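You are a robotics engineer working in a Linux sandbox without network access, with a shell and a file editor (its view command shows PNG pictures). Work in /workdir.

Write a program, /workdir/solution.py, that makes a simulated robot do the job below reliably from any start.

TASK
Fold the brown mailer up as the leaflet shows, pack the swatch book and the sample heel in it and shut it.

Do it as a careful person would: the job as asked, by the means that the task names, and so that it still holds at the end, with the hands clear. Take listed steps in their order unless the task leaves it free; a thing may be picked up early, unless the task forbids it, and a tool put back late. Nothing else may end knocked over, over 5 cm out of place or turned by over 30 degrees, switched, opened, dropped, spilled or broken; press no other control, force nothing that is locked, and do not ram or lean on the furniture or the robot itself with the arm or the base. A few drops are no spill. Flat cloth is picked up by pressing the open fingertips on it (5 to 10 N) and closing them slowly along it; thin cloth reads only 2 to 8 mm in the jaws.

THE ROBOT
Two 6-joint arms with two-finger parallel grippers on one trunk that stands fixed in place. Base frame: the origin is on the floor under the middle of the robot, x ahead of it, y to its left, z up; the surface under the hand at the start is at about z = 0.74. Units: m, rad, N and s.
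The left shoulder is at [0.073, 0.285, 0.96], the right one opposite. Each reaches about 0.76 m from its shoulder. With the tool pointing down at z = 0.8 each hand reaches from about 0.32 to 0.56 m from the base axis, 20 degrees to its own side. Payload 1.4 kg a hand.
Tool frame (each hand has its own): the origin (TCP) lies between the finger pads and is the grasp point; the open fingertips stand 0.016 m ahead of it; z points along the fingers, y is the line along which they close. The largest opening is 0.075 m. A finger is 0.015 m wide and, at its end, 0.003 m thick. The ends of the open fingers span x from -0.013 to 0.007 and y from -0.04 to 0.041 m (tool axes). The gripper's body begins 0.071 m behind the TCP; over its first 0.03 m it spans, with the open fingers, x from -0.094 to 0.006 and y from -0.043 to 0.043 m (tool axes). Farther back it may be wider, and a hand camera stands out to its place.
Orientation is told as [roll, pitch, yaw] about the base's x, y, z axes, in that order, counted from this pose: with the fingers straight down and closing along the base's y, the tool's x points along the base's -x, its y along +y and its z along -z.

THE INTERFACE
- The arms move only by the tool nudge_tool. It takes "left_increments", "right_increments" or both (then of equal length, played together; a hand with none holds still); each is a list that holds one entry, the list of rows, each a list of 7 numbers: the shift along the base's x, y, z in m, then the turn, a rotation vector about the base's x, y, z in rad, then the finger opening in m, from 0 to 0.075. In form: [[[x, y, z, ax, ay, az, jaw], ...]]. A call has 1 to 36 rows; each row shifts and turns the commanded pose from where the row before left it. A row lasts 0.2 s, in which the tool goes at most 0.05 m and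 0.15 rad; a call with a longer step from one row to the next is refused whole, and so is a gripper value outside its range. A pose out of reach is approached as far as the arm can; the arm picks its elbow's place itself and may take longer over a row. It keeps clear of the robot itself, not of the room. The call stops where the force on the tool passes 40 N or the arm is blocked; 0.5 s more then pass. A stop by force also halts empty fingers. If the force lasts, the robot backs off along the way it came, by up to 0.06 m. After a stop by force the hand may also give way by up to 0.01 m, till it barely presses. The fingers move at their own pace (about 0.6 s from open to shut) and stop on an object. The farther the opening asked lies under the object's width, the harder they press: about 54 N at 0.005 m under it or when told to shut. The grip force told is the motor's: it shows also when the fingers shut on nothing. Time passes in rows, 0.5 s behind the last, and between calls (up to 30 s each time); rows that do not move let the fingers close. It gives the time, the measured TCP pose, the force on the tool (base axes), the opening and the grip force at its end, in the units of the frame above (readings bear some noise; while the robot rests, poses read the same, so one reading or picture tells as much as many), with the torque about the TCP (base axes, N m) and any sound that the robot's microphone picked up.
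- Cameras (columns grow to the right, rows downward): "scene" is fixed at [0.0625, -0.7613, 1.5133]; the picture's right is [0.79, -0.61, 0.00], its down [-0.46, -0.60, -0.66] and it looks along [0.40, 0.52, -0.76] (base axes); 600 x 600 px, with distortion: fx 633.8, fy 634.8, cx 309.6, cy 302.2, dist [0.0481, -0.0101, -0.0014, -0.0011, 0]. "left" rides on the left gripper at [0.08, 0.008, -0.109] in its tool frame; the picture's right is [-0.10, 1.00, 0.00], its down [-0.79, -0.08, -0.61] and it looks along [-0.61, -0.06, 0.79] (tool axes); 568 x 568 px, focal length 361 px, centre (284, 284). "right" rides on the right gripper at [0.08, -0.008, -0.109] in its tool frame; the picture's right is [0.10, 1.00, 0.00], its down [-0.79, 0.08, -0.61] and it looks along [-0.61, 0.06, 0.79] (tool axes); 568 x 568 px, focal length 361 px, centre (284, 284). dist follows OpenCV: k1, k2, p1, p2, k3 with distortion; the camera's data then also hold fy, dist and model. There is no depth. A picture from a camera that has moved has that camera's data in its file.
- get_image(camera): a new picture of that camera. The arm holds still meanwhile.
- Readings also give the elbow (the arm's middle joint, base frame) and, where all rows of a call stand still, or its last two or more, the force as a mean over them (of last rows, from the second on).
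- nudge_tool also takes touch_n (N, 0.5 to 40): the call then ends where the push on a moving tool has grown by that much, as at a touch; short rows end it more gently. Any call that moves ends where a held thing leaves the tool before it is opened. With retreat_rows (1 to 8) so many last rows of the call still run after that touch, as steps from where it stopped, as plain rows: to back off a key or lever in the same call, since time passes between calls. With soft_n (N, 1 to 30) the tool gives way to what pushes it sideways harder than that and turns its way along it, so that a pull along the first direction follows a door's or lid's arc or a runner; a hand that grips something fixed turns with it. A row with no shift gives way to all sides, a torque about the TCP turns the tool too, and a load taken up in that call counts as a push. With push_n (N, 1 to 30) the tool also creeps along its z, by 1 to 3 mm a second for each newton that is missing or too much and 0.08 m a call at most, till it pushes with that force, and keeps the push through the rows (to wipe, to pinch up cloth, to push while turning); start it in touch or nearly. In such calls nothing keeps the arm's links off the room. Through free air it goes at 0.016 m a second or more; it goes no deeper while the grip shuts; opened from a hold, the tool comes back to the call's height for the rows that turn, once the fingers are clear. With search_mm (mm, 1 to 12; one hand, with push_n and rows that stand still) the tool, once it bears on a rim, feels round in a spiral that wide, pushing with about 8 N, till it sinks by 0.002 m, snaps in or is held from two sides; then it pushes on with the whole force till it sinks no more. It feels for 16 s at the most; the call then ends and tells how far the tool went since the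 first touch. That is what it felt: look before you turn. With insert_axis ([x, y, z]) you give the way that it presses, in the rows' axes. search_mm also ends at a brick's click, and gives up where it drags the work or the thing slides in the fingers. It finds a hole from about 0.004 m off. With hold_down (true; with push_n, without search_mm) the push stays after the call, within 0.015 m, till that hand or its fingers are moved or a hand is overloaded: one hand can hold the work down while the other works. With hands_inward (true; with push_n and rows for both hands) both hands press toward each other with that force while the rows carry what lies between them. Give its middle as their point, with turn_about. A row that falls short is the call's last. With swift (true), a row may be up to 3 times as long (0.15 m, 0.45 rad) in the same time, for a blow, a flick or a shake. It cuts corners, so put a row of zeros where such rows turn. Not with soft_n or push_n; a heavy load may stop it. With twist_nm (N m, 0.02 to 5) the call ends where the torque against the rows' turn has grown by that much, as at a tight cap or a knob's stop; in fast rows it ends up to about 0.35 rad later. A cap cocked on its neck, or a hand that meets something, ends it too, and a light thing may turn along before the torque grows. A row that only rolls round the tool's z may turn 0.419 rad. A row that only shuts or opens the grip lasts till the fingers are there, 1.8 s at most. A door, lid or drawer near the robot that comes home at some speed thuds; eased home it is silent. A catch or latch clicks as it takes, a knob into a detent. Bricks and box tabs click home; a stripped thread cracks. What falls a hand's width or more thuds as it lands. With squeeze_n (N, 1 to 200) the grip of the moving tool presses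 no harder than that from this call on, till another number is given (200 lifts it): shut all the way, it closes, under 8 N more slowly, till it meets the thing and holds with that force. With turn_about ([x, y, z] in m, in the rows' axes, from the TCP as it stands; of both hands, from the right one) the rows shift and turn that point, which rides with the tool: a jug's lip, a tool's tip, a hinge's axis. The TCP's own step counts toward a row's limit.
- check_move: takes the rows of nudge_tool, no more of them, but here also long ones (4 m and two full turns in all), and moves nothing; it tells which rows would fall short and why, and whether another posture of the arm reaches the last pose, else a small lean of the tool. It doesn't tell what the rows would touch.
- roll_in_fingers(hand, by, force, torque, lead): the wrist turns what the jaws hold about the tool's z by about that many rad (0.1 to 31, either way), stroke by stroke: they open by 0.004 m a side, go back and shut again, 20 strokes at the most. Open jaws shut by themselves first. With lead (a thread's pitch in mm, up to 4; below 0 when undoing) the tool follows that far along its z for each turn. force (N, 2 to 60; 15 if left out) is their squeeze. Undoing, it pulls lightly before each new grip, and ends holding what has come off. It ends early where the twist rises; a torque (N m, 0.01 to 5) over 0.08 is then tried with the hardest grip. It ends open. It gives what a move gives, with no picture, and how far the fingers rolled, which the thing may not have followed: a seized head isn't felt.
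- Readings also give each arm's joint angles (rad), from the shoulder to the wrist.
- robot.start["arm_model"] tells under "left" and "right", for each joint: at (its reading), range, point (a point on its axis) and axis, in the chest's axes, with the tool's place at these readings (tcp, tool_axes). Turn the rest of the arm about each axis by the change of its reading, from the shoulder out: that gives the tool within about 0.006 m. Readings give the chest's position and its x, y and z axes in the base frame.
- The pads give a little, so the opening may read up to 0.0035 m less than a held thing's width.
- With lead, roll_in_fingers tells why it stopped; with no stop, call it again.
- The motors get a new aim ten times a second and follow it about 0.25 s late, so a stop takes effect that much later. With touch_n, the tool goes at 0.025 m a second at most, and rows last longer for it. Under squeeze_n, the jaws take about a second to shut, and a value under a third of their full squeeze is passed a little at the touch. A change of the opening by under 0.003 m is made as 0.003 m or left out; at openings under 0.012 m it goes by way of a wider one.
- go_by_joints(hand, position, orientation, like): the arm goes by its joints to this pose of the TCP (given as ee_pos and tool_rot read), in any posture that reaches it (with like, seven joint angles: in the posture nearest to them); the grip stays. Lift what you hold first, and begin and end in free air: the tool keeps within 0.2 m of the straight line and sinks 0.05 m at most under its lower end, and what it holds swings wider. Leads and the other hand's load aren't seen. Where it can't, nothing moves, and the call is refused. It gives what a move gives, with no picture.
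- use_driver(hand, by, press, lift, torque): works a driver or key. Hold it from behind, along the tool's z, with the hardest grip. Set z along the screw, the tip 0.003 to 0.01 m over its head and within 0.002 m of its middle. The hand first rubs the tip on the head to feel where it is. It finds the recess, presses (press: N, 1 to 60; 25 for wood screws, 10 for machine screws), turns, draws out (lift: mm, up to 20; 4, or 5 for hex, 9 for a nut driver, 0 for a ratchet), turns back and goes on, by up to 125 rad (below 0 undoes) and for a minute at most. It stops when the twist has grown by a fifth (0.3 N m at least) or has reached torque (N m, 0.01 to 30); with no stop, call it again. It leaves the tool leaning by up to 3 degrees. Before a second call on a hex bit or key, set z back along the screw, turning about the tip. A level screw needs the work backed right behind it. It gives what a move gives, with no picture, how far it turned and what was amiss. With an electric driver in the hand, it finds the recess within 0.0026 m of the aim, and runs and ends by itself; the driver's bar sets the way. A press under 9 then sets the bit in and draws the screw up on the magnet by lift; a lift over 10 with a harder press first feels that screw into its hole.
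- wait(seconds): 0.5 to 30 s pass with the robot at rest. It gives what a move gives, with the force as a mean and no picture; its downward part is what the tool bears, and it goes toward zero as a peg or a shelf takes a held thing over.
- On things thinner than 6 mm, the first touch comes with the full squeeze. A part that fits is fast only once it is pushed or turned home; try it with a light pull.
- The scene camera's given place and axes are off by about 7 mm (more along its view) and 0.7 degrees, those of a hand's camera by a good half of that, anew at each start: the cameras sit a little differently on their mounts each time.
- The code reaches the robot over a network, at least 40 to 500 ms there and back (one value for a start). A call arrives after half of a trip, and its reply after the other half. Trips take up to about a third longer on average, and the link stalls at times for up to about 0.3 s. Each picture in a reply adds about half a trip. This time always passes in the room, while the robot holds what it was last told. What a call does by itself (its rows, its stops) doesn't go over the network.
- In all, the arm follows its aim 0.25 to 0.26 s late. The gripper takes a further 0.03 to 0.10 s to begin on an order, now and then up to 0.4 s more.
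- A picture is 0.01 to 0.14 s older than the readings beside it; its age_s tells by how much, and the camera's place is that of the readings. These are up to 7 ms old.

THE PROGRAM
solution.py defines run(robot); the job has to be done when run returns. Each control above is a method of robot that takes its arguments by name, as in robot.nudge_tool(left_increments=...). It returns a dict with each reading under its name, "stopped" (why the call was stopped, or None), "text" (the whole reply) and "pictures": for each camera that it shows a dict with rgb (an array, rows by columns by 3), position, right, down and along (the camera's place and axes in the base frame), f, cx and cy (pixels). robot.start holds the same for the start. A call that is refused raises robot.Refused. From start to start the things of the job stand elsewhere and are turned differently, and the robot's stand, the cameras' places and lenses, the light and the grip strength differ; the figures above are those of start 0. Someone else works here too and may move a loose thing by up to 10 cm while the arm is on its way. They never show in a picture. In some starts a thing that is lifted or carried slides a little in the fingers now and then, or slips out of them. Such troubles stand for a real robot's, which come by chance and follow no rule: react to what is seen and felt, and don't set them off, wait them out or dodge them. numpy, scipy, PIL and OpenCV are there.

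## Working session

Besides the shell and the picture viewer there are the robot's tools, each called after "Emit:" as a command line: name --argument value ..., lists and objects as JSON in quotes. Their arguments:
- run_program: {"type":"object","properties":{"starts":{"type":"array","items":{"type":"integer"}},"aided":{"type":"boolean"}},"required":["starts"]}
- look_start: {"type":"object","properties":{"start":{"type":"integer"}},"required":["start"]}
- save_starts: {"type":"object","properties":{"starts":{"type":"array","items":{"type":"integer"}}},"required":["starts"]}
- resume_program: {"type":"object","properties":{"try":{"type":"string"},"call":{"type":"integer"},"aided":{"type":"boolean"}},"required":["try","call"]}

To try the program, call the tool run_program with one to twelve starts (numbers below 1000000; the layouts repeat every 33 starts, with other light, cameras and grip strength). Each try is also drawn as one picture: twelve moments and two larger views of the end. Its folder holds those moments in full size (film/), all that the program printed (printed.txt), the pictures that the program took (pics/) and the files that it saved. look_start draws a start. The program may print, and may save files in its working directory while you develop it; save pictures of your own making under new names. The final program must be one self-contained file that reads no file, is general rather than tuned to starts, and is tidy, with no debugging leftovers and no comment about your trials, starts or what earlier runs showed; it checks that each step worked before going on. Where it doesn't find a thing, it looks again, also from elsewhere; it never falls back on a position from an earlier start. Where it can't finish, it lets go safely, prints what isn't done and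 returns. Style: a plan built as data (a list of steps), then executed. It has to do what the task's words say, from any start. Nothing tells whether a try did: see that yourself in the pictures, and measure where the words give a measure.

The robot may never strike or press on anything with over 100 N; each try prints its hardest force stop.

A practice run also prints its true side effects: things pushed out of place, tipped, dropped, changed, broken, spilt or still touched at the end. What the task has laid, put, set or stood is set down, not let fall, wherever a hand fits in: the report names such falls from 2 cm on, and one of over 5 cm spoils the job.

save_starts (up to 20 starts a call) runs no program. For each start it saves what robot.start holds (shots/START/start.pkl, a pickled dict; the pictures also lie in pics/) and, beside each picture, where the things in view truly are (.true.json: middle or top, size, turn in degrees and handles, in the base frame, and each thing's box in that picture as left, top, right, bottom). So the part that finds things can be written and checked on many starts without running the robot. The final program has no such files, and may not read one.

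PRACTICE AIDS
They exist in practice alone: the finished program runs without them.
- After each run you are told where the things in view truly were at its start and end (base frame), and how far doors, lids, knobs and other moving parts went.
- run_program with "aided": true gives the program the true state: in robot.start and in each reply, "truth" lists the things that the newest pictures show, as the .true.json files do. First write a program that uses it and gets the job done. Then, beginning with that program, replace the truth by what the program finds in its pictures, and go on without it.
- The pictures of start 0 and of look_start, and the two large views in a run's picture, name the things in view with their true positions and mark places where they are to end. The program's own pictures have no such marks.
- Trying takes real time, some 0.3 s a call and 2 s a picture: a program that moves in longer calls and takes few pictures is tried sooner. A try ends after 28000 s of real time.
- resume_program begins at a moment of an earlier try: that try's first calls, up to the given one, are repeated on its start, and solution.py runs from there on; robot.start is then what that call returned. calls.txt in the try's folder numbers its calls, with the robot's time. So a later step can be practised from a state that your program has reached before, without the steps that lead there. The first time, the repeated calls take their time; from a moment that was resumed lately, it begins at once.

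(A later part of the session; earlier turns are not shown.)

```bash
cd /workdir && for f in f1 f2 g0 g2 g4 h1 i1 i2 i3 i4 i5 j1; do echo "#### $f"; cat dev/$f.py; done
```

```text
#### f1
from sk import *
def ang(g, k): return g.truth[k]['now']
def hold(S, u, w, f, lean=(-0.2, -0.8), cam=(-1, 1, 0), pull=(0, 0), low=3):
    g, h = S.g, S.h; P = lambda z, F: S.pose((u, w, z), (*lean, -1), cam, 0, F)
    g.travel({h: [P(90, (0, 0, 0)), P(25, (0, 0, 0))]})
    g.move({h: [P(low, (0, 0, 0)), P(low, (0, 0, -f / 2)), P(low, (*pull, -f))]}, v=0.012, hold=1)
    S.up = [P(low, (0, 0, -f / 2)), P(low, (0, 0, 0)), P(90, (0, 0, 0))]
def unhold(S): S.g.move({S.h: S.up}, v=0.02)
def b2(g, top=42):
    L, R = g.L, g.R; l, r = Side(g, L), Side(g, R)
    def pad(th, f=0, up=0, rr=191, over=0):
        ga = max(0, th - 10) if th > 4 else 0
        if th: up = up + (f * sn(min(th, 10)) if th < 10 else 0)
        return r.pose((64 - rr * cs(th) - 3, 35, rr * sn(th) - over), (-0.08, -0.2, -1), (0, 1, 0), 0, (f * cs(ga), -0.1 * f, up - f * sn(ga)))
    def rep(tag): print(tag, r.tip(), r.force(), g.angles(), mailer(g)[7:], g.n)
    hold(l, 95, -5, 22, pull=(-4, 0))
    g.move({R: [pad(0, rr=215, over=-60), pad(0, rr=215, over=-12)]}, hold=1)
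    land(g, R); R.dz = r.tip()[2] / 1000
    g.move({R: [pad(0, 0, -2, 215), pad(0, 0, -2, 191), pad(0, 13, -2)]}, v=0.005, hold=1); rep('slid')
    for a in (10, 18, 24, 32, top):
        g.move({R: [pad(a, 13 if a < 35 else 11, 0.5)]}, v=0.004, hold=1); rep(a)
    g.move({R: [pad(30, 4), pad(18, 2), pad(14, 0, 0, 215), pad(25, 0, 0, 225)]}, v=0.012, hold=1); rep('rel')
    unhold(l); park(g, L, R); g.pic('scene'); rep('free')
def run(robot):
    g = Rig(robot); b2(g)
#### f2
from f1 import *
def side(S, u, w, z, slope, yaw=20, F=(0, 0, 0)):
    return S.pose((u, w, z), (sn(yaw) * cs(slope), -cs(yaw) * cs(slope), -sn(slope)), (-1, -0.3, 0), 0, F)
def b1(g):
    L, R = g.L, g.R; l, r = Side(g, L), Side(g, R)
    def rep(tag): print(tag, r.tip(), r.force(), g.angles(), mailer(g)[7:], g.n)
    hold(l, -85, 30, 24, lean=(0, -0.55), cam=(-0.2, 1, 0))
    g.move({R: [side(r, 200, 185, 90, 40), side(r, 200, 175, 14, 35)]}, hold=1)
    land(g, R); R.dz += r.tip()[2] / 1000; rep('landed')
    g.move({R: [side(r, 200, 175, -1, 35), side(r, 212, 125, -1, 35)]}, v=0.008, hold=1); rep('under')
    def arc(c, rr=272): return side(r, -64 + rr * cs(c), 90, rr * sn(c), 12, 15, (-1.5 * sn(c), 0, 1.5 * cs(c)))
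    g.move({R: [side(r, 212, 120, 25, 30), arc(12)]}, v=0.012, hold=1); rep('in')
    for c in (25, 40, 55, 66): g.move({R: [arc(c - 7), arc(c)]}, v=0.02, hold=1); rep(c)
    g.pic('scene')
    g.move({R: [arc(c) for c in (55, 45, 35, 25, 15)]}, v=0.025, hold=1); rep('down')
    return l, r
def run(robot):
    g = Rig(robot); b1(g)
#### g0
from f1 import *
def axes(slope, yaw, roll):
    z = np.array([sn(yaw) * cs(slope), -cs(yaw) * cs(slope), -sn(slope)]); a = np.array([-cs(yaw), -sn(yaw), 0])
    b = np.array([-sn(yaw) * sn(slope), cs(yaw) * sn(slope), -cs(slope)])
    return z, a * cs(roll) + b * sn(roll)
def fing(S, tip, o, F=(0, 0, 0), jaw=0.0, finger=None):
    return S.pose(tip, *axes(*o), jaw, F, finger)
def ear_pt(k, th, ph, l=38, rho=17, off=5):
    """k=-1 front, +1 back: point outside the ear's face and the folding direction"""
    er = np.array([k * cs(th), 0, sn(th)]); n = np.array([-k * sn(th), 0, cs(th)]); w = np.array([0, 1., 0])
    d = -sn(ph) * w + cs(ph) * n
    return np.array([k * 64, 99, 1.5]) + rho * er + l * (cs(ph) * w + sn(ph) * n) - off * d, d
def wall_pt(t, w, o, gap=0):
    """tip position for pushing the front wall at angle t"""
    if t < 80: return (-64 - 63 * cs(t) - 7 - gap, w, max(4, 63 * sn(t) - 18))
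    return (-64 - 44 * cs(t) - (5 + gap) * sn(t), w, 44 * sn(t) - (4 + gap) * cs(t))
#### g2
from g1 import *
from f3 import side
def arc(r, t, rr, f, fr=0.0, w=80):
    k = np.clip((t - 80) / 60, 0, 1)
    return fing(r, (64 + rr * cs(t) + 6 * sn(t), w, rr * sn(t) - 6 * cs(t)), (18 + 10 * k, 22, -6 - 34 * k), (-f * sn(t) - fr * cs(t), 0, f * cs(t) - fr * sn(t)))
def front(g, r, rep):
    R = r.h; o = (48, -8, 70)
    def P(t, f, gap=0): return fing(r, wall_pt(t, 48, o, gap), o, (f, 0, 0.3 * f * cs(t)) if t < 80 else (f * sn(t), 0, f * cs(t)))
    g.travel({R: [fing(r, (-135, 130, 90), (48, -15, 70))]}); g.move({R: [fing(r, (-142, 70, 30), (48, -15, 70)), P(18, 0, 12)]}, hold=1); rep('at')
    for t, f in ((18, 2), (40, 4), (60, 5), (90, 6), (120, 6), (142, 8)):
        g.move({R: [P(t, f)]}, v=0.012, hold=1); rep(t)
    g.move({R: [P(120, 1), P(95, 0), P(79, 0, 12), fing(r, (-105, 100, 100), o)]}, v=0.02, hold=1); rep('rel')
def run(robot):
    g = Rig(robot); L, R = g.L, g.R; l, r = Side(g, L), Side(g, R)
    def rep(tag): print(tag, r.tip(), r.force(), g.angles(), mailer(g)[8:-7], g.n)
    g.go(R, *arc(r, 24, 140, 0))
    g.move({L: [(L.p + 0.002 * Z, L.R), (L.p + 0.09 * Z,)]}, v=0.02)
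    hold(l, 0, 62, 22, lean=(0, -0.6), cam=(0, 1, 0))
    g.move({R: [arc(r, t, 140, 3) for t in (23, 35, 48, 60, 76, 88)]}, v=0.02, hold=1); rep('up')
    g.move({R: [arc(r, t, 140, 0) for t in (70, 55, 36)] + [arc(r, 34, 140, 0, w=180)]}, v=0.025)
    g.travel({R: [fing(r, (30, 220, 130), (48, 0, 40))]})
    unhold(l); l = Side(g, L); hold(l, 30, 15, 24, lean=(0, -0.7), cam=(-1, 0, 0)); r = Side(g, R); rep('held')
    front(g, r, rep); g.travel({R: [fing(r, (30, 220, 130), (48, 0, 40))]})
    unhold(l); l = Side(g, L); hold(l, 20, 200, 26, lean=(0, -0.5), cam=(-1, 0.6, 0)); r = Side(g, R); rep('held')
    g.travel({R: [arc(r, 26, 140, 0, w=180)]})
    g.move({R: [arc(r, 26, 140, 0)] + [arc(r, t, np.interp(t, (80, 160), (140, 108)), 2.2, 0.5) for t in range(40, 161, 12)]}, v=0.015, hold=1)
    rep('over')
    g.move({R: [arc(r, t, 110, 0) for t in (140, 120, 100, 80, 68)] + [arc(r, 68, 110, 0, w=190)]}, v=0.02, hold=1)
    unhold(l); park(g, L, R); rep('free')
#### g4
from g3 import *
U0 = -25
def outer_pt(th, rho, off): return np.array([U0, 103.5 + rho * cs(th) + off * sn(th), 1.5 + rho * sn(th) - off * cs(th)])
def inner_pt(th, ps, s, off): return outer_pt(th, 69.5, 0) + [0, s * cs(th + ps) + off * sn(th + ps), s * sn(th + ps) - off * cs(th + ps)]
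def nrm(a): return np.array([0, -sn(a), cs(a)])
def corner(r, th, f=0, up=0, rr=61, over=0):
    ga = max(th / 2, th - 22)
    return r.pose((0, 170 + rr * cs(th) + 3, rr * sn(th) - over), (0.0, 0.08, -1), (-1, 0, 0), 0.0, (0, -f * cs(ga), up - f * sn(ga)))
def lift(r, th, f=2.5):
    ps = max(50 - th, 25); return fing(r, inner_pt(th, ps, 18, 5), (35, 0, 0), f * nrm(th + ps))
def roll(r, th, ps, rho, s, fa, fb):
    return r.span(outer_pt(th, rho, 2), inner_pt(th, ps, s, 2), (-1, 0, 0), fa * nrm(th), fb * nrm(th + ps))
ROLL = ((90, 35, 50, 33, 0, 2.5), (92, 65, 48, 40, 0, 3), (92, 95, 48, 42, 0, 3.2), (90, 120, 47, 42, 1.5, 3.2))
def clamp(r, z, jaw, fz=0): return r.pose((U0, min(106 - jaw * 500, 100), z), (0, 0, -1), (-1, 0, 0), jaw, (0, 0, -fz))
def strip(g, r, rep):
    h = r.h
    g.travel({h: [corner(r, 0, rr=85, over=-60)]}); g.go(h, *corner(r, 0, rr=85, over=-12), hold=1)
    land(g, h); h.dz += r.tip()[2] / 1000
    g.move({h: [corner(r, 0, 0, -2, 85), corner(r, 0, 0, -2, 61), corner(r, 0, 11, -2)]}, v=0.005, hold=1); rep('slid')
    g.move({h: [corner(r, a, 11, 1) for a in (8, 16, 26, 38, 50)]}, v=0.003, hold=1); rep('lifted')
    g.move({h: [corner(r, 40, 0, 0, 63), corner(r, 20, 0, 0, 85)]}, v=0.012)
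    g.travel({h: [fing(r, (U0, 255, 20), (35, 0, 0))]})
    g.move({h: [fing(r, (U0, 235, 3), (35, 0, 0)), fing(r, (U0, 200, 3), (35, 0, 0)), lift(r, 0)]}, v=0.012, hold=1); rep('under')
    for t in (30, 60, 90): g.move({h: [lift(r, t - 15), lift(r, t)]}, v=0.012, hold=1); rep(t)
    for k in ROLL: g.move({h: [roll(r, *k)]}, v=0.01, w=0.1, hold=2); rep(k[1])
    g.pic('scene')
    g.move({h: [clamp(r, 32, 0.042, 2)]}, v=0.008, hold=1); rep('down')
    g.move({h: [clamp(r, 28, 0.025, 1)]}, v=0.004, hold=2); rep('25')
    rr = g.move({h: [clamp(r, 28, 0.0, 1)]}, v=0.004, hold=4); rep('shut'); print(h.gap, {k: v for k, v in rr.items() if 'sound' in k or 'hear' in k})
    g.move({h: [clamp(r, 28, 0.025)]}, hold=3); rep('open')
    g.move({h: [clamp(r, 100, 0.025)]}, hold=1); rep('up')
def run(robot):
    g = Rig(robot); l = Side(g, g.R); centre(l, 24, (0, -4)); r = Side(g, g.L); g.pic('left')
    def rep(tag): print(tag, r.tip(), r.force(), g.angles(), g.n)
    strip(g, r, rep); print(mailer(g)); g.pic('scene'); g.pic('right')
#### h1
from g4 import *
def wall(S, k, t, rr, w, o, f=0, gap=0, tilt=90):
    """fingertip on the outside of the front (k=-1) or back (k=1) wall"""
    a = max(t, 180 - tilt) if t > 130 else t
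    return fing(S, (k * (64 + rr * cs(t) + (5 + gap) * sn(t)), w, 1.5 + rr * sn(t) - (5 + gap) * cs(t)), o, f * np.array([-k * sn(a), 0, cs(a)]))
BACK = [(26, 140, 80, (18, 22, -6), 0), (45, 140, 80, (18, 22, -6), 2), (65, 140, 80, (18, 22, -6), 2), (85, 135, 80, (18, 22, -6), 2), (100, 128, 80, (20, 22, -8), 2.3), (114, 120, 80, (22, 20, -5), 2.5),
        (128, 100, 75, (30, 14, 12), 3), (136, 72, 62, (42, 0, 45), 5), (140, 47, 52, (52, -12, 80), 8)]
def wait(g, s): g.take(g.robot.wait(seconds=s)); g.n += 1; g.save()
def press(g, r, k, o, rep):
    for t, f in ((144, 15), (149, 19.5)):
        g.move({r.h: [wall(r, k, t, 46, 52, o, f, tilt=28)]}, v=0.01, hold=2); rep(t)
    wait(g, 8)
def back(g):
    L, R = g.L, g.R; l, r = Side(g, L), Side(g, R)
    def rep(tag): print(tag, r.tip(), r.force(), g.angles(), mailer(g)[8:-7], g.n)
    g.go(R, *arc(r, 24, 140, 0))
    g.move({L: [(L.p + 0.002 * Z, L.R), (L.p + 0.09 * Z,)]}, v=0.02)
    hold(l, 0, 62, 22, lean=(0, -0.6), cam=(0, 1, 0))
    g.move({R: [arc(r, t, 140, 3) for t in (23, 35, 48, 60, 76, 88)]}, v=0.02, hold=8); rep('up')
    g.move({R: [arc(r, t, 140, 0) for t in (70, 55, 36)]}, v=0.025)
    unhold(l); l = Side(g, L); hold(l, 20, 200, 26, lean=(0, -0.5), cam=(-1, 0.6, 0)); r = Side(g, R); rep('held')
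    g.move({R: [wall(r, 1, *k) for k in BACK[1:6]]}, v=0.015, hold=1); rep('114')
    for k in BACK[6:]: g.move({R: [wall(r, 1, *k)]}, v=0.012, w=0.1, hold=1); rep(k[0])
    press(g, r, 1, BACK[-1][3], rep); rep('dwelt')
    g.move({R: [wall(r, 1, 152, 46, 52, (52, -12, 80), 4)] + [wall(r, 1, *k[:4], k[4] / 3) for k in BACK[:3:-1]] + [wall(r, 1, 88, 128, 80, (20, 22, -8)), wall(r, 1, 86, 128, 190, (20, 22, -8))]}, v=0.015, w=0.1, hold=1); rep('rel')
    unhold(l); park(g, L, R); g.pic('left'); rep('free')
#### i1
from h1 import *
SKIP = [('#',)]
def reporter(g, r):
    def rep(tag): m = g.truth['brown mailer']; print(tag, r.tip().round().astype(int), r.force().round().astype(int), ' '.join(a for a in g.angles().replace('=', '').replace('?', '').split() if not a.startswith(SKIP[0])), '%d,%d,%d' % (m['centre'][0] * 1000, m['centre'][1] * 1000, m['yaw'] + 90), '#%d' % g.n)
    return rep
def front3(g, r, rep):
    R = r.h; o = (48, -8, 70)
    def P(t, f, gap=0): return fing(r, wall_pt(t, 48, o, gap), o, (f, 0, 0.3 * f * cs(t)) if t < 80 else (f * sn(t), 0, f * cs(t)))
    g.travel({R: [fing(r, (-135, 130, 90), (48, -15, 70))]}); g.move({R: [fing(r, (-142, 70, 40), (48, -15, 70))]}); g.move({R: [fing(r, (-143, 48, 9), o)]}, v=0.012, hold=1); rep('at')
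    g.move({R: [P(t, f) for t, f in ((22, 2), (40, 4), (60, 5), (90, 6), (120, 6), (138, 7))]}, v=0.012, hold=4); rep('over')
    g.move({R: [P(120, 1), P(95, 0), P(79, 0, 12), fing(r, (-105, 100, 100), o)]}, v=0.02, hold=1); rep('rel')
GZ = [20, 56, 0.55]
def grip_key(S, th=90, jaw=0.0, f=0, up=0, F=(0, 0, 0)):
    d = np.array([cs(th), -GZ[2], -sn(th)])
    return S.pose(np.array([-64 - GZ[0] * cs(th), GZ[1], GZ[0] * sn(th)]) - up * unit(d), d, (0, 1, 0), jaw, np.array([0, 0, -f]) + F)
def grip(g, h, th, to=None, f=18):
    S = Side(g, h); T = S if to is None else Side(g, h, to, 0)
    g.travel({h: [grip_key(S, 78, 0.06, up=110)]}); g.move({h: [grip_key(S, 78, 0.06, up=0)]}, v=0.015)
    g.move({h: [grip_key(S, 78, 0.02), grip_key(S, 78)]}, hold=3)
    g.move({h: [grip_key(T, th, 0, 1)]}, v=0.012); g.move({h: [grip_key(T, th, 0, f)]}, v=0.012, hold=1); return T
def ungrip(g, S, th):
    h = S.h; g.move({h: [grip_key(S, th)]}, v=0.012); g.move({h: [grip_key(S, th, 0.06)]}, hold=2); g.move({h: [grip_key(S, 80, 0.06, up=110)]}, v=0.025)
def run(robot):
    g = Rig(robot); L, R = g.L, g.R; l, r = Side(g, L), Side(g, R); rep = reporter(g, r)
    g.go(R, *arc(r, 24, 140, 0))
    g.move({L: [(L.p + 0.002 * Z, L.R), (L.p + 0.09 * Z,)]}, v=0.02)
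    hold(l, 0, 62, 22, lean=(0, -0.6), cam=(0, 1, 0))
    g.move({R: [arc(r, t, 140, 3) for t in (23, 35, 48, 60, 76, 88)]}, v=0.02, hold=4); rep('up')
    g.move({R: [arc(r, t, 140, 0) for t in (70, 55, 36)] + [arc(r, 34, 140, 0, w=180)]}, v=0.025); g.expect(back=41, front=18)
    g.travel({R: [fing(r, (30, 220, 130), (48, 0, 40))]})
    unhold(l); l = Side(g, L); hold(l, 20, 15, 24, lean=(0, -0.7), cam=(-1, 0, 0)); r = Side(g, R); rep = reporter(g, r)
    front3(g, r, rep); g.expect(front=72); g.travel({R: [fing(r, (30, 220, 130), (48, 0, 40))]})
    unhold(l); l = Side(g, L); hold(l, 20, 200, 26, lean=(0, -0.5), cam=(-1, 0.6, 0)); r = Side(g, R); rep = reporter(g, r); rep('held')
    g.travel({R: [arc(r, 26, 140, 0, w=180)]}); g.move({R: [arc(r, 26, 140, 0)] + [wall(r, 1, *k) for k in BACK[1:6]]}, v=0.015)
    g.move({R: [wall(r, 1, *k) for k in BACK[6:]]}, v=0.012, w=0.1, hold=1); rep(140)
    g.move({R: [wall(r, 1, 144, 46, 52, BACK[-1][3], 12, tilt=28)]}, v=0.01, hold=2); rep(144)
    for k in range(3): wait(g, 6); rep('dwelt')
    g.move({R: [wall(r, 1, *k[:4], k[4] / 3) for k in BACK[:3:-1]] + [wall(r, 1, 80, 128, 80, (20, 22, -8)), wall(r, 1, 78, 128, 190, (20, 22, -8))]}, v=0.015, w=0.1, hold=1); g.expect(back=88)
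    unhold(l); park(g, L, R); g.pic('right'); rep('free')
    l = grip(g, L, 85, (0.45, 0)); g.expect((0.45, 0), front=85); g.pic('left'); g.pic('scene'); print(L.gap, l.tip(), l.wrench()); rep('gripped')
#### i2
from i1 import *
EAR = {-1: [(0, 52, 0, 85), (60, 50, 12, 80), (110, 45, 18, 45), (150, 42, 14, 10)], 1: [(-30, 35, 2, 0), (60, 37, 35, 0), (150, 37, 44, 0)]}
def ear2(g, r, k, rep, th=85, top=144):
    def P(ph, f, off=5, up=0):
        p, d = ear_pt(k, th, ph, off=off); T = np.array(EAR[k]); o = [np.interp(ph, T[:, 0], T[:, i]) for i in (1, 2, 3)]
        return fing(r, p - up * axes(*o)[0], o, f * d)
    a = 0 if k < 0 else -30
    A = [P(0, 0, 45, 90), P(0, 0, 45, 30), P(0, 0, 45, 8), P(0, 0, 22)] if k < 0 else [fing(r, x, (35, 12, 0)) for x in ((125, 215, 60), (135, 165, 30), (135, 130, 17))] + [P(a, 0, 15)]
    g.travel({r.h: A[:1]}); g.move({r.h: A[1:2]}); g.move({r.h: A[2:]}, v=0.015, hold=1)
    for A in (range(a, 46, 15), range(60, top + 1, 21)):
        g.move({r.h: [P(ph, 2.5 if ph < 50 else 2) for ph in A]}, v=0.012, hold=1)
    wait(g, 6)
    g.move({r.h: [P(125, 0), P(100, 0), P(80, 0, 12), P(80, 0, 12, 80)]}, v=0.02, hold=1); rep('rel')
def ears(g, b):
    r = Side(g, b); rep = reporter(g, r)
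    ear2(g, r, -1, rep); g.expect(**{'fear' + b.name[0].upper(): 88})
    g.travel({b: [fing(r, (20, 230, 80), (40, 10, 0))]})
    ear2(g, r, 1, rep); g.expect(**{'bear' + b.name[0].upper(): 88}); park(g, b)
def all_ears(g):
    L, R = g.L, g.R; g.expect(front=86, back=86, bear=-31)
    if g.fake: g.go(L, *grip_key(Side(g, L), 85))
    T = Side(g, L, (0.41, 0), 0); g.move({L: [grip_key(Side(g, L, (0.45, 0), 0), 85, 0, 1), grip_key(T, 85, 0, 1), grip_key(T, 85, 0, 18)]}, v=0.012, hold=1); g.expect((0.41, 0))
    ears(g, R); ungrip(g, T, 85); park(g, L); g.pic('right')
    grip(g, R, 85, (0.42, 0)); g.pic('right'); ears(g, L)
#### i3
from i2 import *
import g4
U0 = g4.U0 = -8
LEAN = 35
ROLL = ((90, 35, 50, 42, 0, 2.5),) + ROLL[1:]
def corner(r, th, f=0, up=0, rr=61, over=0):
    ga = max(th / 2, th - 22)
    return r.pose((-12, 170 + rr * cs(th) + 3, rr * sn(th) - over), (0.0, 0.08, -1), (-1, 0, 0), 0.0, (0, -f * cs(ga), up - f * sn(ga)))
def lift(r, th, f=2.5):
    ps = 26; return fing(r, inner_pt(th, ps, 42, 6), (33, 30 * th / 90, 0), f * nrm(th + ps))
def roll(r, th, ps, rho, s, fa, fb):
    return r.span(outer_pt(th, rho, 2), inner_pt(th, ps, s, 2), (-1, 0, 0), fa * nrm(th), fb * nrm(th + ps), lean=rad(LEAN))
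def clamp(r, z, jaw, fz=0): return r.pose((U0, min(106 - jaw * 500, 100), z), (np.tan(rad(LEAN)), 0, -1), (-1, 0, 0), jaw, (0, 0, -fz))
def touchup(g, r, rep):
    o = (33, 4, 0); P = lambda t, f, w=80: wall(r, 1, t, 100, w, o, f)
    g.travel({r.h: [P(65, 0, 230)]}); g.move({r.h: [P(65, 0)]}); g.move({r.h: [P(80, 1), P(95, 1.5)]}, v=0.012, hold=5); rep('touch')
    g.move({r.h: [P(80, 0), P(72, 0), P(74, 0, 200)]}, v=0.02, hold=1); rep('rel')
def strip(g, r, rep, hl, th):
    h = r.h; n = h.name[0].upper(); H = lambda f: grip_key(hl, th, 0, 20, F=(0, -f, 0))
    g.travel({h: [corner(r, 0, rr=85, over=-60)]}); g.go(h, *corner(r, 0, rr=85, over=-12), v=0.015, hold=1)
    land(g, h); h.dz += r.tip()[2] / 1000
    g.move({h: [corner(r, 0, 0, -2, 85), corner(r, 0, 0, -2, 61), corner(r, 0, 11, -2)], hl.h: [H(0), H(0), H(5)]}, v=0.005, hold=1); rep('slid')
    g.move({h: [corner(r, a, 11, 1) for a in (8, 16, 26, 38, 50)]}, v=0.003, hold=1); rep('lifted')
    g.move({h: [corner(r, 40, 0, 0, 63), corner(r, 20, 0, 0, 85)], hl.h: [H(0)]}, v=0.012); g.expect(**{'inner' + n: 25})
    g.travel({h: [fing(r, (U0, 262, 25), (35, 0, 0))]})
    g.move({h: [fing(r, (U0, 245, 5), (33, 0, 0)), fing(r, (U0, 214, 4), (33, 0, 0)), lift(r, 0, 1)]}, v=0.012, hold=1); rep('under')
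    g.expect(**{'inner' + n: 25, 'outer' + n: 90})
    g.move({h: [lift(r, t) for t in range(15, 91, 15)]}, v=0.012, hold=1); rep(90)
    g.expect(**{'inner' + n: 90, 'top' + n: 90})
    for k in ROLL: g.move({h: [roll(r, *k)]}, v=0.01, w=0.1, hold=2); rep(k[1])
    g.move({h: [clamp(r, 32, 0.042, 2)]}, v=0.008, hold=1); rep('down')
    g.move({h: [clamp(r, 28, 0.025, 1)]}, v=0.004, hold=2); rep('25')
    rr = g.move({h: [clamp(r, 28, 0.0, 1)]}, v=0.004, hold=4); rep('shut'); print(h.gap, {k: v for k, v in rr.items() if 'sound' in k or 'hear' in k})
    g.move({h: [clamp(r, 28, 0.025)]}, hold=3); rep('open')
    P = clamp(r, 28, 0.025); g.move({h: [(P[0] - 0.08 * P[1][:, 2], P[1], 0.025)]}, v=0.02, hold=1); rep('up')
def run(robot):
    g = Rig(robot); L, R = g.L, g.R; all_ears(g)
    r = Side(g, L); rep = reporter(g, r); touchup(g, r, rep); g.travel({L: [fing(r, (20, 270, 90), (40, 10, 0))]})
    T = Side(g, R, (0.465, 0), 0); g.move({R: [grip_key(Side(g, R, (0.42, 0), 0), 85, 0, 1), grip_key(T, 87, 0, 1), grip_key(T, 87, 0, 20)]}, v=0.012, hold=1); g.expect((0.46, 0))
    r = Side(g, L); rep = reporter(g, r); strip(g, r, rep, T, 87); g.pic('left'); g.pic('right')
#### i4
from i3 import *
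def palm(r, z, jaw, fz=0, u=10, lean=40): return r.pose((u, min(106 - jaw * 500, 100), z), (np.tan(rad(lean)), 0, -1), (-1, 0, 0), jaw, (0, 0, -fz), back=85)
def lift2(r, th, f=2.5):
    t = np.clip((th - 20) / 70, 0, 1)
    return fing(r, inner_pt(th, 26, 40, 5), (33 - 5 * t, 33 * th / 90, 0), f * nrm(th + 26), 0.052 * t, (0, 0, 1))
def strip2(g, r, rep, hl, th):
    h = r.h; n = h.name[0].upper(); H = lambda f: grip_key(hl, th, 0, 20, F=(0, -f, 0))
    g.travel({h: [corner(r, 0, rr=85, over=-60)]}); g.go(h, *corner(r, 0, rr=85, over=-12), v=0.015, hold=1)
    land(g, h); h.dz += r.tip()[2] / 1000
    g.move({h: [corner(r, 0, 0, -2, 85), corner(r, 0, 0, -2, 61), corner(r, 0, 11, -2)], hl.h: [H(0), H(0), H(5)]}, v=0.005, hold=1)
    g.move({h: [corner(r, a, 11, 1) for a in (8, 16, 26, 38, 52)]}, v=0.003, hold=6); rep('lifted')
    g.move({h: [corner(r, 40, 0, 0, 63), corner(r, 20, 0, 0, 85)], hl.h: [H(0)]}, v=0.012); g.expect(**{'inner' + n: 25})
    g.travel({h: [fing(r, (U0, 262, 25), (35, 0, 0))]})
    g.move({h: [fing(r, (U0, 245, 5), (33, 0, 0)), fing(r, (U0, 214, 4), (33, 0, 0)), lift2(r, 0, 1)]}, v=0.012, hold=1); rep('under')
    g.expect(**{'inner' + n: 25, 'outer' + n: 90})
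    g.move({h: [lift2(r, t) for t in range(15, 91, 15)]}, v=0.012, hold=1); rep(90)
    g.expect(**{'inner' + n: 90, 'top' + n: 90})
    for k in ((90, 40, 48, 40, 0, 2.5),) + ROLL[1:]: g.move({h: [roll(r, *k)]}, v=0.01, w=0.1, hold=1); rep(k[1])
    g.move({h: [clamp(r, 32, 0.042, 2), clamp(r, 24, 0.026, 1), palm(r, 17, 0.026)]}, v=0.006, hold=10); rep('down')
    g.move({h: [palm(r, 17, 0.0)]}, hold=4, squeeze_n=40); rep('shut'); print(h.gap)
    g.move({h: [palm(r, 12, 0.0, 16)]}, v=0.008, hold=4, squeeze_n=8); rep('press'); print(h.gap, h.grip)
    home(g, r, rep)
def home(g, r, rep):
    h = r.h; g.move({h: [palm(r, 12, 0.03, 10), palm(r, 12, 0.03, 20)]}, v=0.008, hold=15, squeeze_n=200); rep('home')
    g.move({h: [palm(r, 20, 0.03), palm(r, 95, 0.03, u=-30)]}, v=0.015, hold=1); rep('up'); print(g.last['text'][-150:] if 'click' in g.last['text'] else '')
def run(robot):
    g = Rig(robot); L, R = g.L, g.R; r = Side(g, L); rep = reporter(g, r); g.expect(front=90, back=90, fear=88, bear=88, outerL=90, topL=90, innerL=90)
    home(g, r, rep); g.travel({L: [fing(r, (-60, 230, 130), (70, 30, 0))]}); park(g, L)
    T = Side(g, R, (0.465, 0), 0); ungrip(g, T, 87); park(g, R); g.pic('left')
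    T = grip(g, L, 90, (0.467, 0)); g.pic('left'); r = Side(g, R); rep = reporter(g, r); rep('held')
    strip2(g, r, rep, T, 90); g.travel({R: [fing(r, (-60, 230, 130), (70, 30, 0))]}); park(g, R); g.pic('left'); g.pic('scene')
#### i5
from i4 import *
def strip3(g, r, rep, hl, th):
    h = r.h; n = h.name[0].upper(); H = lambda f: grip_key(hl, th, 0, 20, F=(0, -f, 0))
    g.travel({h: [corner(r, 0, rr=85, over=-60)]}); g.go(h, *corner(r, 0, rr=85, over=-12), v=0.015, hold=1)
    land(g, h); h.dz += r.tip()[2] / 1000
    g.move({h: [corner(r, 0, 0, -2, 85), corner(r, 0, 0, -2, 61), corner(r, 0, 11, -2)], hl.h: [H(0), H(0), H(5)]}, v=0.005, hold=1)
    g.move({h: [corner(r, a, 11, 1) for a in (8, 16, 26, 38, 52)]}, v=0.003, hold=6); rep('lifted')
    g.move({h: [corner(r, 40, 0, 0, 63), corner(r, 20, 0, 0, 85)], hl.h: [H(0)]}, v=0.012); g.expect(**{'inner' + n: 25})
    g.travel({h: [fing(r, (U0, 262, 25), (35, 0, 0))]})
    g.move({h: [fing(r, (U0, 245, 5), (33, 0, 0)), fing(r, (U0, 214, 4), (33, 0, 0)), lift2(r, 0, 1)]}, v=0.012, hold=1); rep('under')
    g.expect(**{'inner' + n: 25, 'outer' + n: 90})
    g.move({h: [lift2(r, t) for t in range(15, 91, 15)]}, v=0.012, hold=1); rep(90)
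    g.expect(**{'inner' + n: 90, 'top' + n: 90})
    for k in ((90, 40, 48, 40, 0, 2.5),) + ROLL[1:]: g.move({h: [roll(r, *k)]}, v=0.01, w=0.1, hold=1); rep(k[1])
    g.move({h: [clamp(r, 32, 0.042, 2), clamp(r, 24, 0.026, 1), palm(r, 17, 0.026)]}, v=0.006, hold=10); rep('down')
    g.move({h: [palm(r, 17, 0.0)]}, hold=4, squeeze_n=40); rep('shut'); print(h.gap)
    home(g, r, rep)
def run(robot):
    g = Rig(robot); L, R = g.L, g.R; r = Side(g, R); rep = reporter(g, r); g.expect(front=90, back=90, fear=88, bear=88, outerL=90, topL=90, innerL=90)
    T = Side(g, L, (0.467, 0), 0); o = (35, 40, 0)
    g.travel({R: [fing(r, (10, 170, 140), o)]}); g.move({R: [fing(r, (35, 130, 118), o)]}); g.pic('right')
    g.move({R: [fing(r, (75, 130, 118), o, (2, 0, 0))]}, v=0.012, hold=2); rep(75)
    g.move({R: [fing(r, (105, 122, 115), o, (4, 0, 0))]}, v=0.012, hold=10); rep(105)
    g.move({R: [fing(r, (35, 130, 118), o), fing(r, (10, 200, 120), o)]}, v=0.02, hold=1); rep('rel')
    strip3(g, r, rep, T, 90); g.travel({R: [fing(r, (-60, 230, 130), (70, 30, 0))]}); park(g, R); g.pic('left'); g.pic('scene'); rep('end')
#### j1
from i5 import *
def pack(g, h, name, width, w, lean=30):
    b = g.truth[name]; c = np.array(b['centre']); a = rad((b['yaw'] + 90) % 180 - 90); e = np.array([np.cos(a), np.sin(a), 0])
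    R = frame(e * sn(lean) - Z * cs(lean), -e); p = np.array([c[0], c[1], 0.74 + 0.007]); P = lambda up, j: (tcp(p + up * Z, R), R, j)
    g.travel({h: [P(0.07, 0.075)]}); g.move({h: [P(0.025, 0.075)]}); g.move({h: [P(0, 0.075)]}, v=0.012, hold=1); print('at', tip_of(h) - p)
    g.go(h, jaw=0.0, hold=4, squeeze_n=20); print(name, h.gap)
    S = Side(g, h); Q = lambda z, j, u=2: S.pose((u, w, z), (sn(lean), 0, -cs(lean)), (-1, 0, 0), j); gap = h.gap
    g.move({h: [P(0.11, 0)]}); g.travel({h: [Q(110, 0, -45)]}); g.move({h: [Q(95, 0, -4), Q(35, 0, 0)]}, v=0.02); g.move({h: [Q(9, 0)]}, v=0.008, hold=2); print(S.tip(), S.force(), g.truth[name]['centre'])
    g.go(h, jaw=gap + 0.01, hold=3, squeeze_n=200); g.move({h: [Q(40, gap + 0.01, -8), Q(110, gap + 0.01, -30)]}, v=0.02); park(g, h); print(g.truth[name]['centre'], g.truth[name]['yaw'], mailer(g))
def run(robot):
    g = Rig(robot); L, R = g.L, g.R; r = Side(g, R); rep = reporter(g, r); g.expect(front=90, back=90, fear=88, bear=88, outer=90, top=90, inner=90)
    T = Side(g, L, (0.467, 0), 0)
    if g.fake: g.go(L, *grip_key(T, 90))
    g.travel({R: [fing(r, (-60, 230, 130), (70, 30, 0)), palm(r, 95, 0.03, u=-30)]}); g.move({R: [palm(r, 30, 0.03, u=15)]}, v=0.02); g.pic('scene')
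    for f in (15, 22, 28): g.move({R: [palm(r, 12, 0.03, f, u=20)]}, v=0.008, hold=10); rep(f)
    g.move({R: [palm(r, 20, 0.03, u=15), palm(r, 95, 0.03, u=-30)]}, v=0.015, hold=1); rep('up')
    g.travel({R: [fing(r, (-60, 230, 130), (70, 30, 0))]}); park(g, R); ungrip(g, T, 90); park(g, L); g.pic('right'); g.pic('left')
    pack(g, R, 'sample heel', 56, 28); pack(g, L, 'swatch book', 44, 37); g.pic('scene'); g.pic('left'); rep('packed')
```

```bash
cd /workdir && cat dev/blank.py dev/col.py dev/fake.py dev/j3.py dev/t27.py; ls runs | tail -8; cat runs/070_start5/printed.txt
```

```text
"""articulated blank (mm, mailer frame u,v,z) and the real gripper's hull"""
from kin import *
import col
def mirror(P): return P + [(u, -v) for u, v in P[::-1]]
# name: parent, hinge point, hinge axis (positive = fold up), outline
PANELS = {'base': (None, (0, 0), (1, 0), mirror([(-64, 103.5), (64, 103.5)])),
          'front': ('base', (-64, 0), (0, 1), mirror([(-127, 99), (-64, 99)])),
          'back': ('base', (64, 0), (0, -1), mirror([(64, 99), (127, 99)])),
          'lid': ('back', (127, 0), (0, -1), mirror([(127, 92), (251, 92)])),
          'flap': ('lid', (251, 0), (0, -1), mirror([(251, 88), (292, 88), (303, 83), (308, 71)]))}
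for n, s in (('L', 1), ('R', -1)):
    f = lambda P, k=1: [(k * u, s * v) for u, v in P]
    ear = [(67.5, 99), (125, 99), (123, 133), (110, 157), (71, 157), (67.5, 153.5)]
    PANELS.update({'fear' + n: ('front', (0, s * 99), (s, 0), f(ear, -1)), 'bear' + n: ('back', (0, s * 99), (s, 0), f(ear)),
                   'outer' + n: ('base', (0, s * 103.5), (s, 0), f([(-65.5, 103.5), (65.5, 103.5), (65.5, 166.5), (-65.5, 166.5)])),
                   'top' + n: ('outer' + n, (0, s * 166.5), (s, 0), f([(-62, 166.5), (62, 166.5), (62, 173), (-62, 173)])),
                   'inner' + n: ('top' + n, (0, s * 173), (s, 0), f([(-62, 173), (62, 173), (60, 233), (-60, 233)])),
                   'wing' + n: ('lid', (0, s * 92), (s, 0), f([(130, 92), (244, 92), (224, 145), (180, 145), (162.5, 134), (145, 121), (134.5, 106)]))})
def frames(A):
    T = {}
    for n, (par, p, ax, _) in PANELS.items():
        if par is None: T[n] = (np.eye(3), np.zeros(3)); continue
        R = axis_rot(np.array([*ax, 0.]), np.radians(A.get(n, A.get(n[:-1], 0)))); p = np.array([*p, 1.5]); Rp, tp = T[par]
        T[n] = (Rp @ R, Rp @ (p - R @ p) + tp)
    return T
def polys(A):
    T = frames(A); return {n: np.array([(*q, 1.5) for q in v[3]]) @ T[n][0].T + T[n][1] for n, v in PANELS.items()}
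def gripper(jaw, a5=None):
    j = jaw / 2; P = {}
    prof = [(16, -4, 3), (-4, -15, 7), (-24, -28, 15), (-39, -40, 22), (-52, -60, 28), (-71, -94, 28)]
    for g, n in ((1, '+'), (-1, '-')):
        for k, (a, b) in enumerate(((0, 2), (2, 4), (4, 5))):
            P['f%s%d' % (n, k)] = [(x, g * (j + y), z) for z, xa, yb in (prof[a], prof[b]) for x in (xa, 7) for y in (0, yb)]
    P['body'] = [(x, y, z) for x in (-94, 6) for y in (-43, 43) for z in (-71, -101)]
    P['motor'] = [(-44 + x, y, z) for x in (-42, 29) for y in (-29, 29) for z in (-101, -196)]
    P['cam'] = [(88 + x, y, -118 + z) for x in (-19, 19) for y in (-22, 22) for z in (-19, 19)]
    P['arm'] = [(x, y, z) for x in (-20, 80) for y in (-8, 8) for z in (-112, -138)]
    if a5 is not None:
        n = np.cross(a5, [0, 0, 1]); c = np.array([-44, 0, -166.])
        P['j5'] = [c + a5 * l + n * y + np.array([0, 0, z]) for l in (30, 88) for y in (-30, 30) for z in (-30, 30)]
    return {k: np.array(v, float) for k, v in P.items()}
def gaps(S, pose, A, limit=15, skip=(), fingers=True):
    """distances (mm) under limit between gripper parts at an unloaded pose and panels / table"""
    p, R, jaw = getattr(pose, 'nom', pose); M = S.M @ np.diag([1, S.h.side, 1]); Rm = M.T @ R; pm = M.T @ (p - S.O) * 1000
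    K = col.links(S.h.chain, S.h.chain.ik(p, R)[0]); c5 = p + R @ (-.044, 0, -.1663); a5 = K['a5'] * np.sign(K['a5'] @ np.cross(K['n'], K['W'] - c5)) * np.sign(K['n'][1])
    G = {k: v @ Rm.T + pm for k, v in gripper(jaw * 1000, R.T @ a5).items() if fingers or k[0] != 'f'}; B = polys(A)
    box = lambda a, b: np.maximum(a.min(0) - b.max(0), b.min(0) - a.max(0)).max()
    pairs = [(a, b) for a in G for b in B if b not in skip and box(G[a], B[b]) < limit + 2]; pad = lambda v: v[np.arange(8) % len(v)]
    d = col.gilbert(np.array([G[a] for a, b in pairs]), np.array([pad(B[b]) for a, b in pairs]), 60) - 1.5 if pairs else []
    out = {}
    for (a, b), x in zip(pairs, d):
        k = (a[0] if a[0] == 'f' else a) + ':' + b
        if x < min(limit, out.get(k, 99)): out[k] = round(x)
    for a in ('body', 'motor', 'cam', 'j5'):
        if G[a][:, 2].min() < limit: out[a + ':table'] = round(G[a][:, 2].min())
    return out
NAMES = dict(front='front wall', back='back wall', lid='lid', flap='tuck flap')
for n, w in (('L', 'left '), ('R', 'right ')):
    NAMES.update({'fear' + n: w + 'front ear', 'bear' + n: w + 'back ear', 'outer' + n: w + 'outer wall', 'top' + n: w + 'wall top', 'inner' + n: w + 'inner wall', 'wing' + n: w + 'lid wing'})
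def touch(S, pose, A, name):
    """how far (mm) the gripper is from a panel's outer face along its normal, and where (flat blank u, |v|)"""
    from scipy.spatial import ConvexHull
    import cv2
    p, R, jaw = getattr(pose, 'nom', pose); M = S.M @ np.diag([1, S.h.side, 1]); Rm = M.T @ R; pm = M.T @ (p - S.O) * 1000
    Rp, tp = frames(A)[name]; o = np.array(PANELS[name][3]); g = np.mgrid[o[:, 0].min():o[:, 0].max():1.5, o[:, 1].min():o[:, 1].max():1.5].reshape(2, -1).T
    g = g[[cv2.pointPolygonTest(o.astype(np.float32), tuple(map(float, x)), False) >= 0 for x in g]]; best = (999, None, None)
    for k, v in gripper(jaw * 1000).items():
        E = ConvexHull((v @ Rm.T + pm - tp) @ Rp).equations; c = g @ E[:, :2].T + E[:, 3]; n = E[:, 2]
        with np.errstate(all='ignore'): t = -c / n
        hi = np.where(n > 1e-9, t, 1e9).min(1); lo = np.where(n < -1e-9, t, -1e9).max(1); ok = (hi > lo) & (np.where(abs(n) <= 1e-9, c, -1).max(1) < 0) & (lo < 0)
        if ok.any():
            i = np.where(ok, hi, -1e9).argmax()
            if -hi[i] < best[0]: best = (round(-hi[i]), round(abs(g[i, 0])), round(abs(g[i, 1])))
    return best
"""convex-part model of the arms, for planning only"""
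from kin import *
import os, json, itertools
X0 = dict(tipx=-.01, tipy=.003, bx=-.085, by=.03, bz=-.052, cx=.007, fz=-.071, fr=.004,
          ox0=-.094, ox1=.006, oy=.043, oz0=-.071, oz1=-.101, orad=.004,
          mr=.03, mz=-.15, camx=.095, camz=-.12, camr=.022, sr=.01,
          j5a=.06, j5b=-.06, j5r=.03, j5z=-.17, wy=.03, wr=.035, eo=.07, fo=0., far=.04, lr=.03, uar=.04,
          tx=.12, tz=.93, tz0=.8)
X = json.load(open('/workdir/dev/col.json')) if os.path.exists('/workdir/dev/col.json') else dict(X0)
def links(C, q):
    p, R, P, A = C.fk(q, True); n = A[1]; pl = lambda Y: Y - n * ((Y - P[0]) @ n)
    return dict(p=p, R=R, S=pl(P[1]), E=pl(P[2]), W=pl(P[3]), n=n, a5=A[4])
def parts(K, jaw, x=None):
    """K: dict of arrays with a leading sample axis -> vertices (n, parts, 12, 3), radii"""
    x = x or X; j = np.asarray(jaw) / 2; o = 0 * j
    def T(pts): return K['p'][:, None] + np.einsum('nij,nkj->nki', K['R'], np.stack([np.stack([a + o, b + o, c + o], -1) for a, b, c in pts], 1))
    L = []
    for g in (1, -1):
        L.append((T([(a, g * (j + b), z) for z, xa, yb in ((.016, x['tipx'], x['tipy']), (x['bz'], x['bx'], x['by']), (x['fz'], x['bx'], x['by'])) for a in (xa, x['cx']) for b in (0, yb)]), x['fr']))
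    L.append((T(list(itertools.product((x['ox0'], x['ox1']), (x['oy'], -x['oy']), (x['oz0'], x['oz1'])))), x['orad']))
    L.append((T([(-.044, 0, -.11), (-.044, 0, x['mz'])]), x['mr']))
    L.append((T([(x['camx'], 0, x['camz'])]), x['camr'])); L.append((T([(x['camx'], 0, x['camz']), (-.044, 0, -.13)]), x['sr']))
    c5 = T([(-.044, 0, x['j5z'])])[:, 0]; W, E, n = K['W'], K['E'], K['n']; f = (W - E) / np.linalg.norm(W - E, axis=1)[:, None]; up = np.cross(f, n)
    S = lambda *a: np.stack(a, 1)
    L += [(S(c5 - K['a5'] * x['j5a'], c5 - K['a5'] * x['j5b']), x['j5r']), (S(W + n * x['wy'], W - n * x['wy']), x['wr']), (S(E + up * x['eo'], W + up * x['fo']), x['far']),
          (S(W, c5 - K['a5'] * x['j5a']), x['lr']), (S(K['S'], E), x['uar'])]
    return np.stack([v[:, np.arange(12) % v.shape[1]] for v, r in L], 1), np.array([r for v, r in L])
def gilbert(A, B, it=40):
    """distance between the hulls of A and B, (m, k, 3) each"""
    i = np.arange(len(A)); v = A.mean(1) - B.mean(1); best = np.zeros(len(A))
    for _ in range(it):
        w = A[i, np.einsum('mkj,mj->mk', A, v).argmin(1)] - B[i, np.einsum('mkj,mj->mk', B, v).argmax(1)]
        best = np.maximum(best, (w * v).sum(1) / (np.linalg.norm(v, axis=1) + 1e-12))
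        d = w - v; v = v + d * np.clip(-(v * d).sum(1) / ((d * d).sum(1) + 1e-15), 0, 1)[:, None]
    return (np.linalg.norm(v, axis=1) + best) / 2
def caps(C, q, jaw):
    V, r = parts({k: v[None] for k, v in links(C, q).items()}, np.array([jaw])); return V[0], r
def clearance(A, B, which=False):
    (a, r), (b, s) = A, B; i, j = np.divmod(np.arange(len(r) * len(s)), len(s))
    d = gilbert(a[i], b[j], 25) - r[i] - s[j]
    return (d.min(), i[d.argmin()], j[d.argmin()]) if which else d.min()
def trunk_box(x=None):
    x = x or X; return np.array(list(itertools.product((-.1, x['tx']), (-.45, .45), (x['tz0'], x['tz']))))
def trunk(A):
    a, r = A; return (gilbert(a[:8], np.repeat(trunk_box()[None], 8, 0), 40) - r[:8]).min()
"""dry run: python3 fake.py MODULE START [x y yawdeg]"""
from rig import *
import sys, importlib, os
class Fake:
    class Refused(Exception): pass
    def __init__(s, n, at=None):
        s.start = pickle.load(open(f'/workdir/shots/{n}/start.pkl', 'rb')); T = {}
        for c in ('scene', 'left', 'right'):
            for t in json.load(open(f'/workdir/shots/{n}/pics/000_{c}.true.json'))['things']: T[t['name']] = t
        if at: T['brown mailer'].update(centre=[at[0], at[1], 0.741], yaw=at[2] - 90)
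        s.start['truth'] = list(T.values()); s.H = {n: Hand(n, s.start, s.start['arm_model'][n]) for n in ('left', 'right')}
    def reply(s):
        r = dict(s.start, stopped=None, text=''); r.pop('arm_model')
        for n, h in s.H.items():
            p = h.cp.copy(); low = min((p + h.cR @ [0, k * h.jaw / 2, 0.016])[2] for k in (1, -1)); p[2] += max(0, 0.74 - low)
            h.q, e = h.chain.ik(p, h.cR, h.q)
            r.update({n + '_ee_pos': p, n + '_tool_rot': to_rpy(h.cR), n + '_joint angles': np.insert(h.q, 2, 0), n + '_finger_gap': h.jaw})
        return {k: v for k, v in r.items() if k in ('stopped', 'text', 'truth', 'pictures', 'clock') or k.startswith(('left_', 'right_'))}
    def nudge_tool(s, **k):
        for n, h in s.H.items():
            for w in k.get(n + '_increments', [[]])[0]:
                h.cp = h.cp + w[:3]; h.cR = rot(w[3:6]) @ h.cR; h.jaw = w[6]; h.q, e = h.chain.ik(h.cp, h.cR, h.q, 3)
        return s.reply()
    def get_image(s, camera): return s.reply()
    def wait(s, seconds): return s.reply()
if __name__ == '__main__':
    os.chdir('/tmp'); importlib.import_module(sys.argv[1]).run(Fake(int(sys.argv[2]), [float(x) for x in sys.argv[3:]]))
from j2 import *
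def close(g, r, rep):
    h = r.h; S = lambda *a, **k: straddle(r, *a, **k)
    g.travel({h: [fing(r, (-20, 250, 220), (45, 15, 0)), S(0, 55, oa=12, ob=12, out=65)]}); g.move({h: [S(0, 55, oa=12, ob=12)]}, v=0.015, hold=1); rep('at')
    for k in ((0, 70, 1, 3), (2, 100, 2, 5), (6, 128, 6, 7), (25, 130, 6, 6), (45, 130, 6, 6), (62, 128, 5, 5), (72, 124, 5, 4)): g.move({h: [S(*k, a=29, b=28, oa=3.5, ob=3.5)]}, v=0.01, hold=2); rep(k[0])
    g.move({h: [S(75, 103, 3, 0, a=29, ob=6, b=18), S(76, 100, 3, 0, ob=22, b=18)]}, v=0.008, hold=2); rep('open')
    g.move({h: [S(84, 95, 4, 0, ob=25, b=22)]}, v=0.008, hold=2); rep(84)
    g.move({h: [S(90, 90, 8, 0, ob=25, b=24)]}, v=0.008, hold=2); rep(90)
    g.move({h: [S(88, 90, ob=25, b=24, out=90)]}, v=0.015, hold=2); rep('off')
def run(robot):
    g = Rig(robot); L, R = g.L, g.R; g.expect(front=90, back=90, fear=88, bear=88, outer=90, top=90, inner=90, wing=88, flap=53)
    g.pic('left'); r = Side(g, R); rep = reporter(g, r); close(g, r, rep); g.expect(lid=90, flap=90); park(g, R); wait(g, 10); g.pic('right'); g.pic('left'); rep('end')
from fake import *
from j2 import *
import blank, io, contextlib
A0 = dict(front=90, back=90, fear=90, bear=90, outer=90, top=90, inner=90, wing=-10)
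g = Rig(Fake(5, (0.465, 0, 0)))
for x0 in (0.465, 0.49):
  for y0 in (0, -0.03, 0.03):
   for s, up, b, w in ((22, -1, 22, 64), (14, -1, 22, 64), (22, 1, 30, 68), (16, 1, 30, 68)):
    r = Side(g, g.R, (x0, y0), 0); ok = []; G = {}; j5 = 9
    for ph in range(0, 150, 3):
        lam = -12 * np.clip((ph - 80) / 30, 0, 1)
        with contextlib.redirect_stdout(io.StringIO()): k = flap_key(r, ph, s, up=up, b=b, w=w, lam=lam)
        q, e = g.R.chain.ik(*k.nom[:2])
        if e == 0:
            ok.append(ph); j5 = min(j5, q[4])
            if ph % 30 == 0:
                for n, d in blank.gaps(r, k, dict(A0, flap=ph, lid=lam), 8, skip=('flap',)).items(): G[n] = min(d, G.get(n, 99))
    print(x0, y0, s, up, ok[0], ok[-1], round(j5, 2), G)
063_start5
064_start5
065_start5
066_start5
067_start5
068_start5
069_start5
070_start5
[79.2 25.3  7. ] 321
at [ 58  46 189] [ 0 -1  0] llw91 rlw83 tf54 424,-1,0 #323
0 [-4 -1 -3] [ 46  46 179] [ 0 -1 -3] llw91 l10 rlw83 tf61 424,-1,0 #324
1 [-1  0  3] [ 44  44 180] [ 1 -1 -6] llw91 l12 rlw83 tf70 424,-1,0 #325
2 [-2  4  9] [ 39  41 181] [ 3 -1 -8] llw91 l14 rlw83 tf86 424,-1,0 #326
3 [-13   5   9] [ 25  40 176] [  5  -2 -11] llw91 l21 rlw83 tf97 424,-1,0 #327
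4 [-17   6  10] [ 20  38 173] [  8  -3 -13] llw91 l26 rlw83 tf111 424,-1,0 #328
   stopped: stopped in row 3 (right hand): the held thing left the tool; the commanded pose is now the measured one
Traceback (most recent call last):
  File "/workdir/dev/j4.py", line 26, in run
    r = Side(g, R); rep = reporter(g, r); close(g, r, rep); g.expect(lid=90, flap=90); park(g, R); g.move({L: l.up}, v=0.02); park(g, L); wait(g, 10); g.pic('right'); g.pic('left'); rep('end')
                                          ~~~~~^^^^^^^^^^^
  File "/workdir/dev/j4.py", line 17, in close
    track(g, h, [S(*k, a=29, b=b, oa=3.5, ob=3.5) for *k, b in ((0, 70, 0, 3, 36), (2, 85, 0, 5, 36), (4, 100, 1, 6, 36), (6, 113, 3, 7, 36), (8, 125, 5, 7, 36), (20, 125, 6, 6, 35), (32, 123, 5, 5, 34), (44, 121, 5, 5, 32), (55, 119, 4, 4, 30), (64, 118, 4, 4, 28), (72, 116, 4, 4, 26))], rep)
    ~~~~~^^^^^^^^^^^^^^^^^^^^^^^^^^^^^^^^^^^^^^^^^^^^^^^^^^^^^^^^^^^^^^^^^^^^^^^^^^^^^^^^^^^^^^^^^^^^^^^^^^^^^^^^^^^^^^^^^^^^^^^^^^^^^^^^^^^^^^^^^^^^^^^^^^^^^^^^^^^^^^^^^^^^^^^^^^^^^^^^^^^^^^^^^^^^^^^^^^^^^^^^^^^^^^^^^^^^^^^^^^^^^^^^^^^^^^^^^^^^^^^^^^^^^^^^^^^^^^^^^^^^^^^^^^^^^^^^^^^^^^^^^^^^^
  File "/workdir/dev/j4.py", line 5, in track
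    p, R = h.chain.fk(h.chain.ik(k[0], k[1])[0] + dq); g.move({h: [Key((p, R, k[2]), k.nom)]}, **dict(dict(v=0.012, hold=1), **kw))
                                                       ~~~~~~^^^^^^^^^^^^^^^^^^^^^^^^^^^^^^^^^^^^^^^^^^^^^^^^^^^^^^^^^^^^^^^^^^^^^^
  File "/workdir/dev/rig.py", line 99, in move
    if 'touch_n' not in opt: raise RuntimeError('stopped')
                             ^^^^^^^^^^^^^^^^^^^^^^^^^^^^^
RuntimeError: stopped
```

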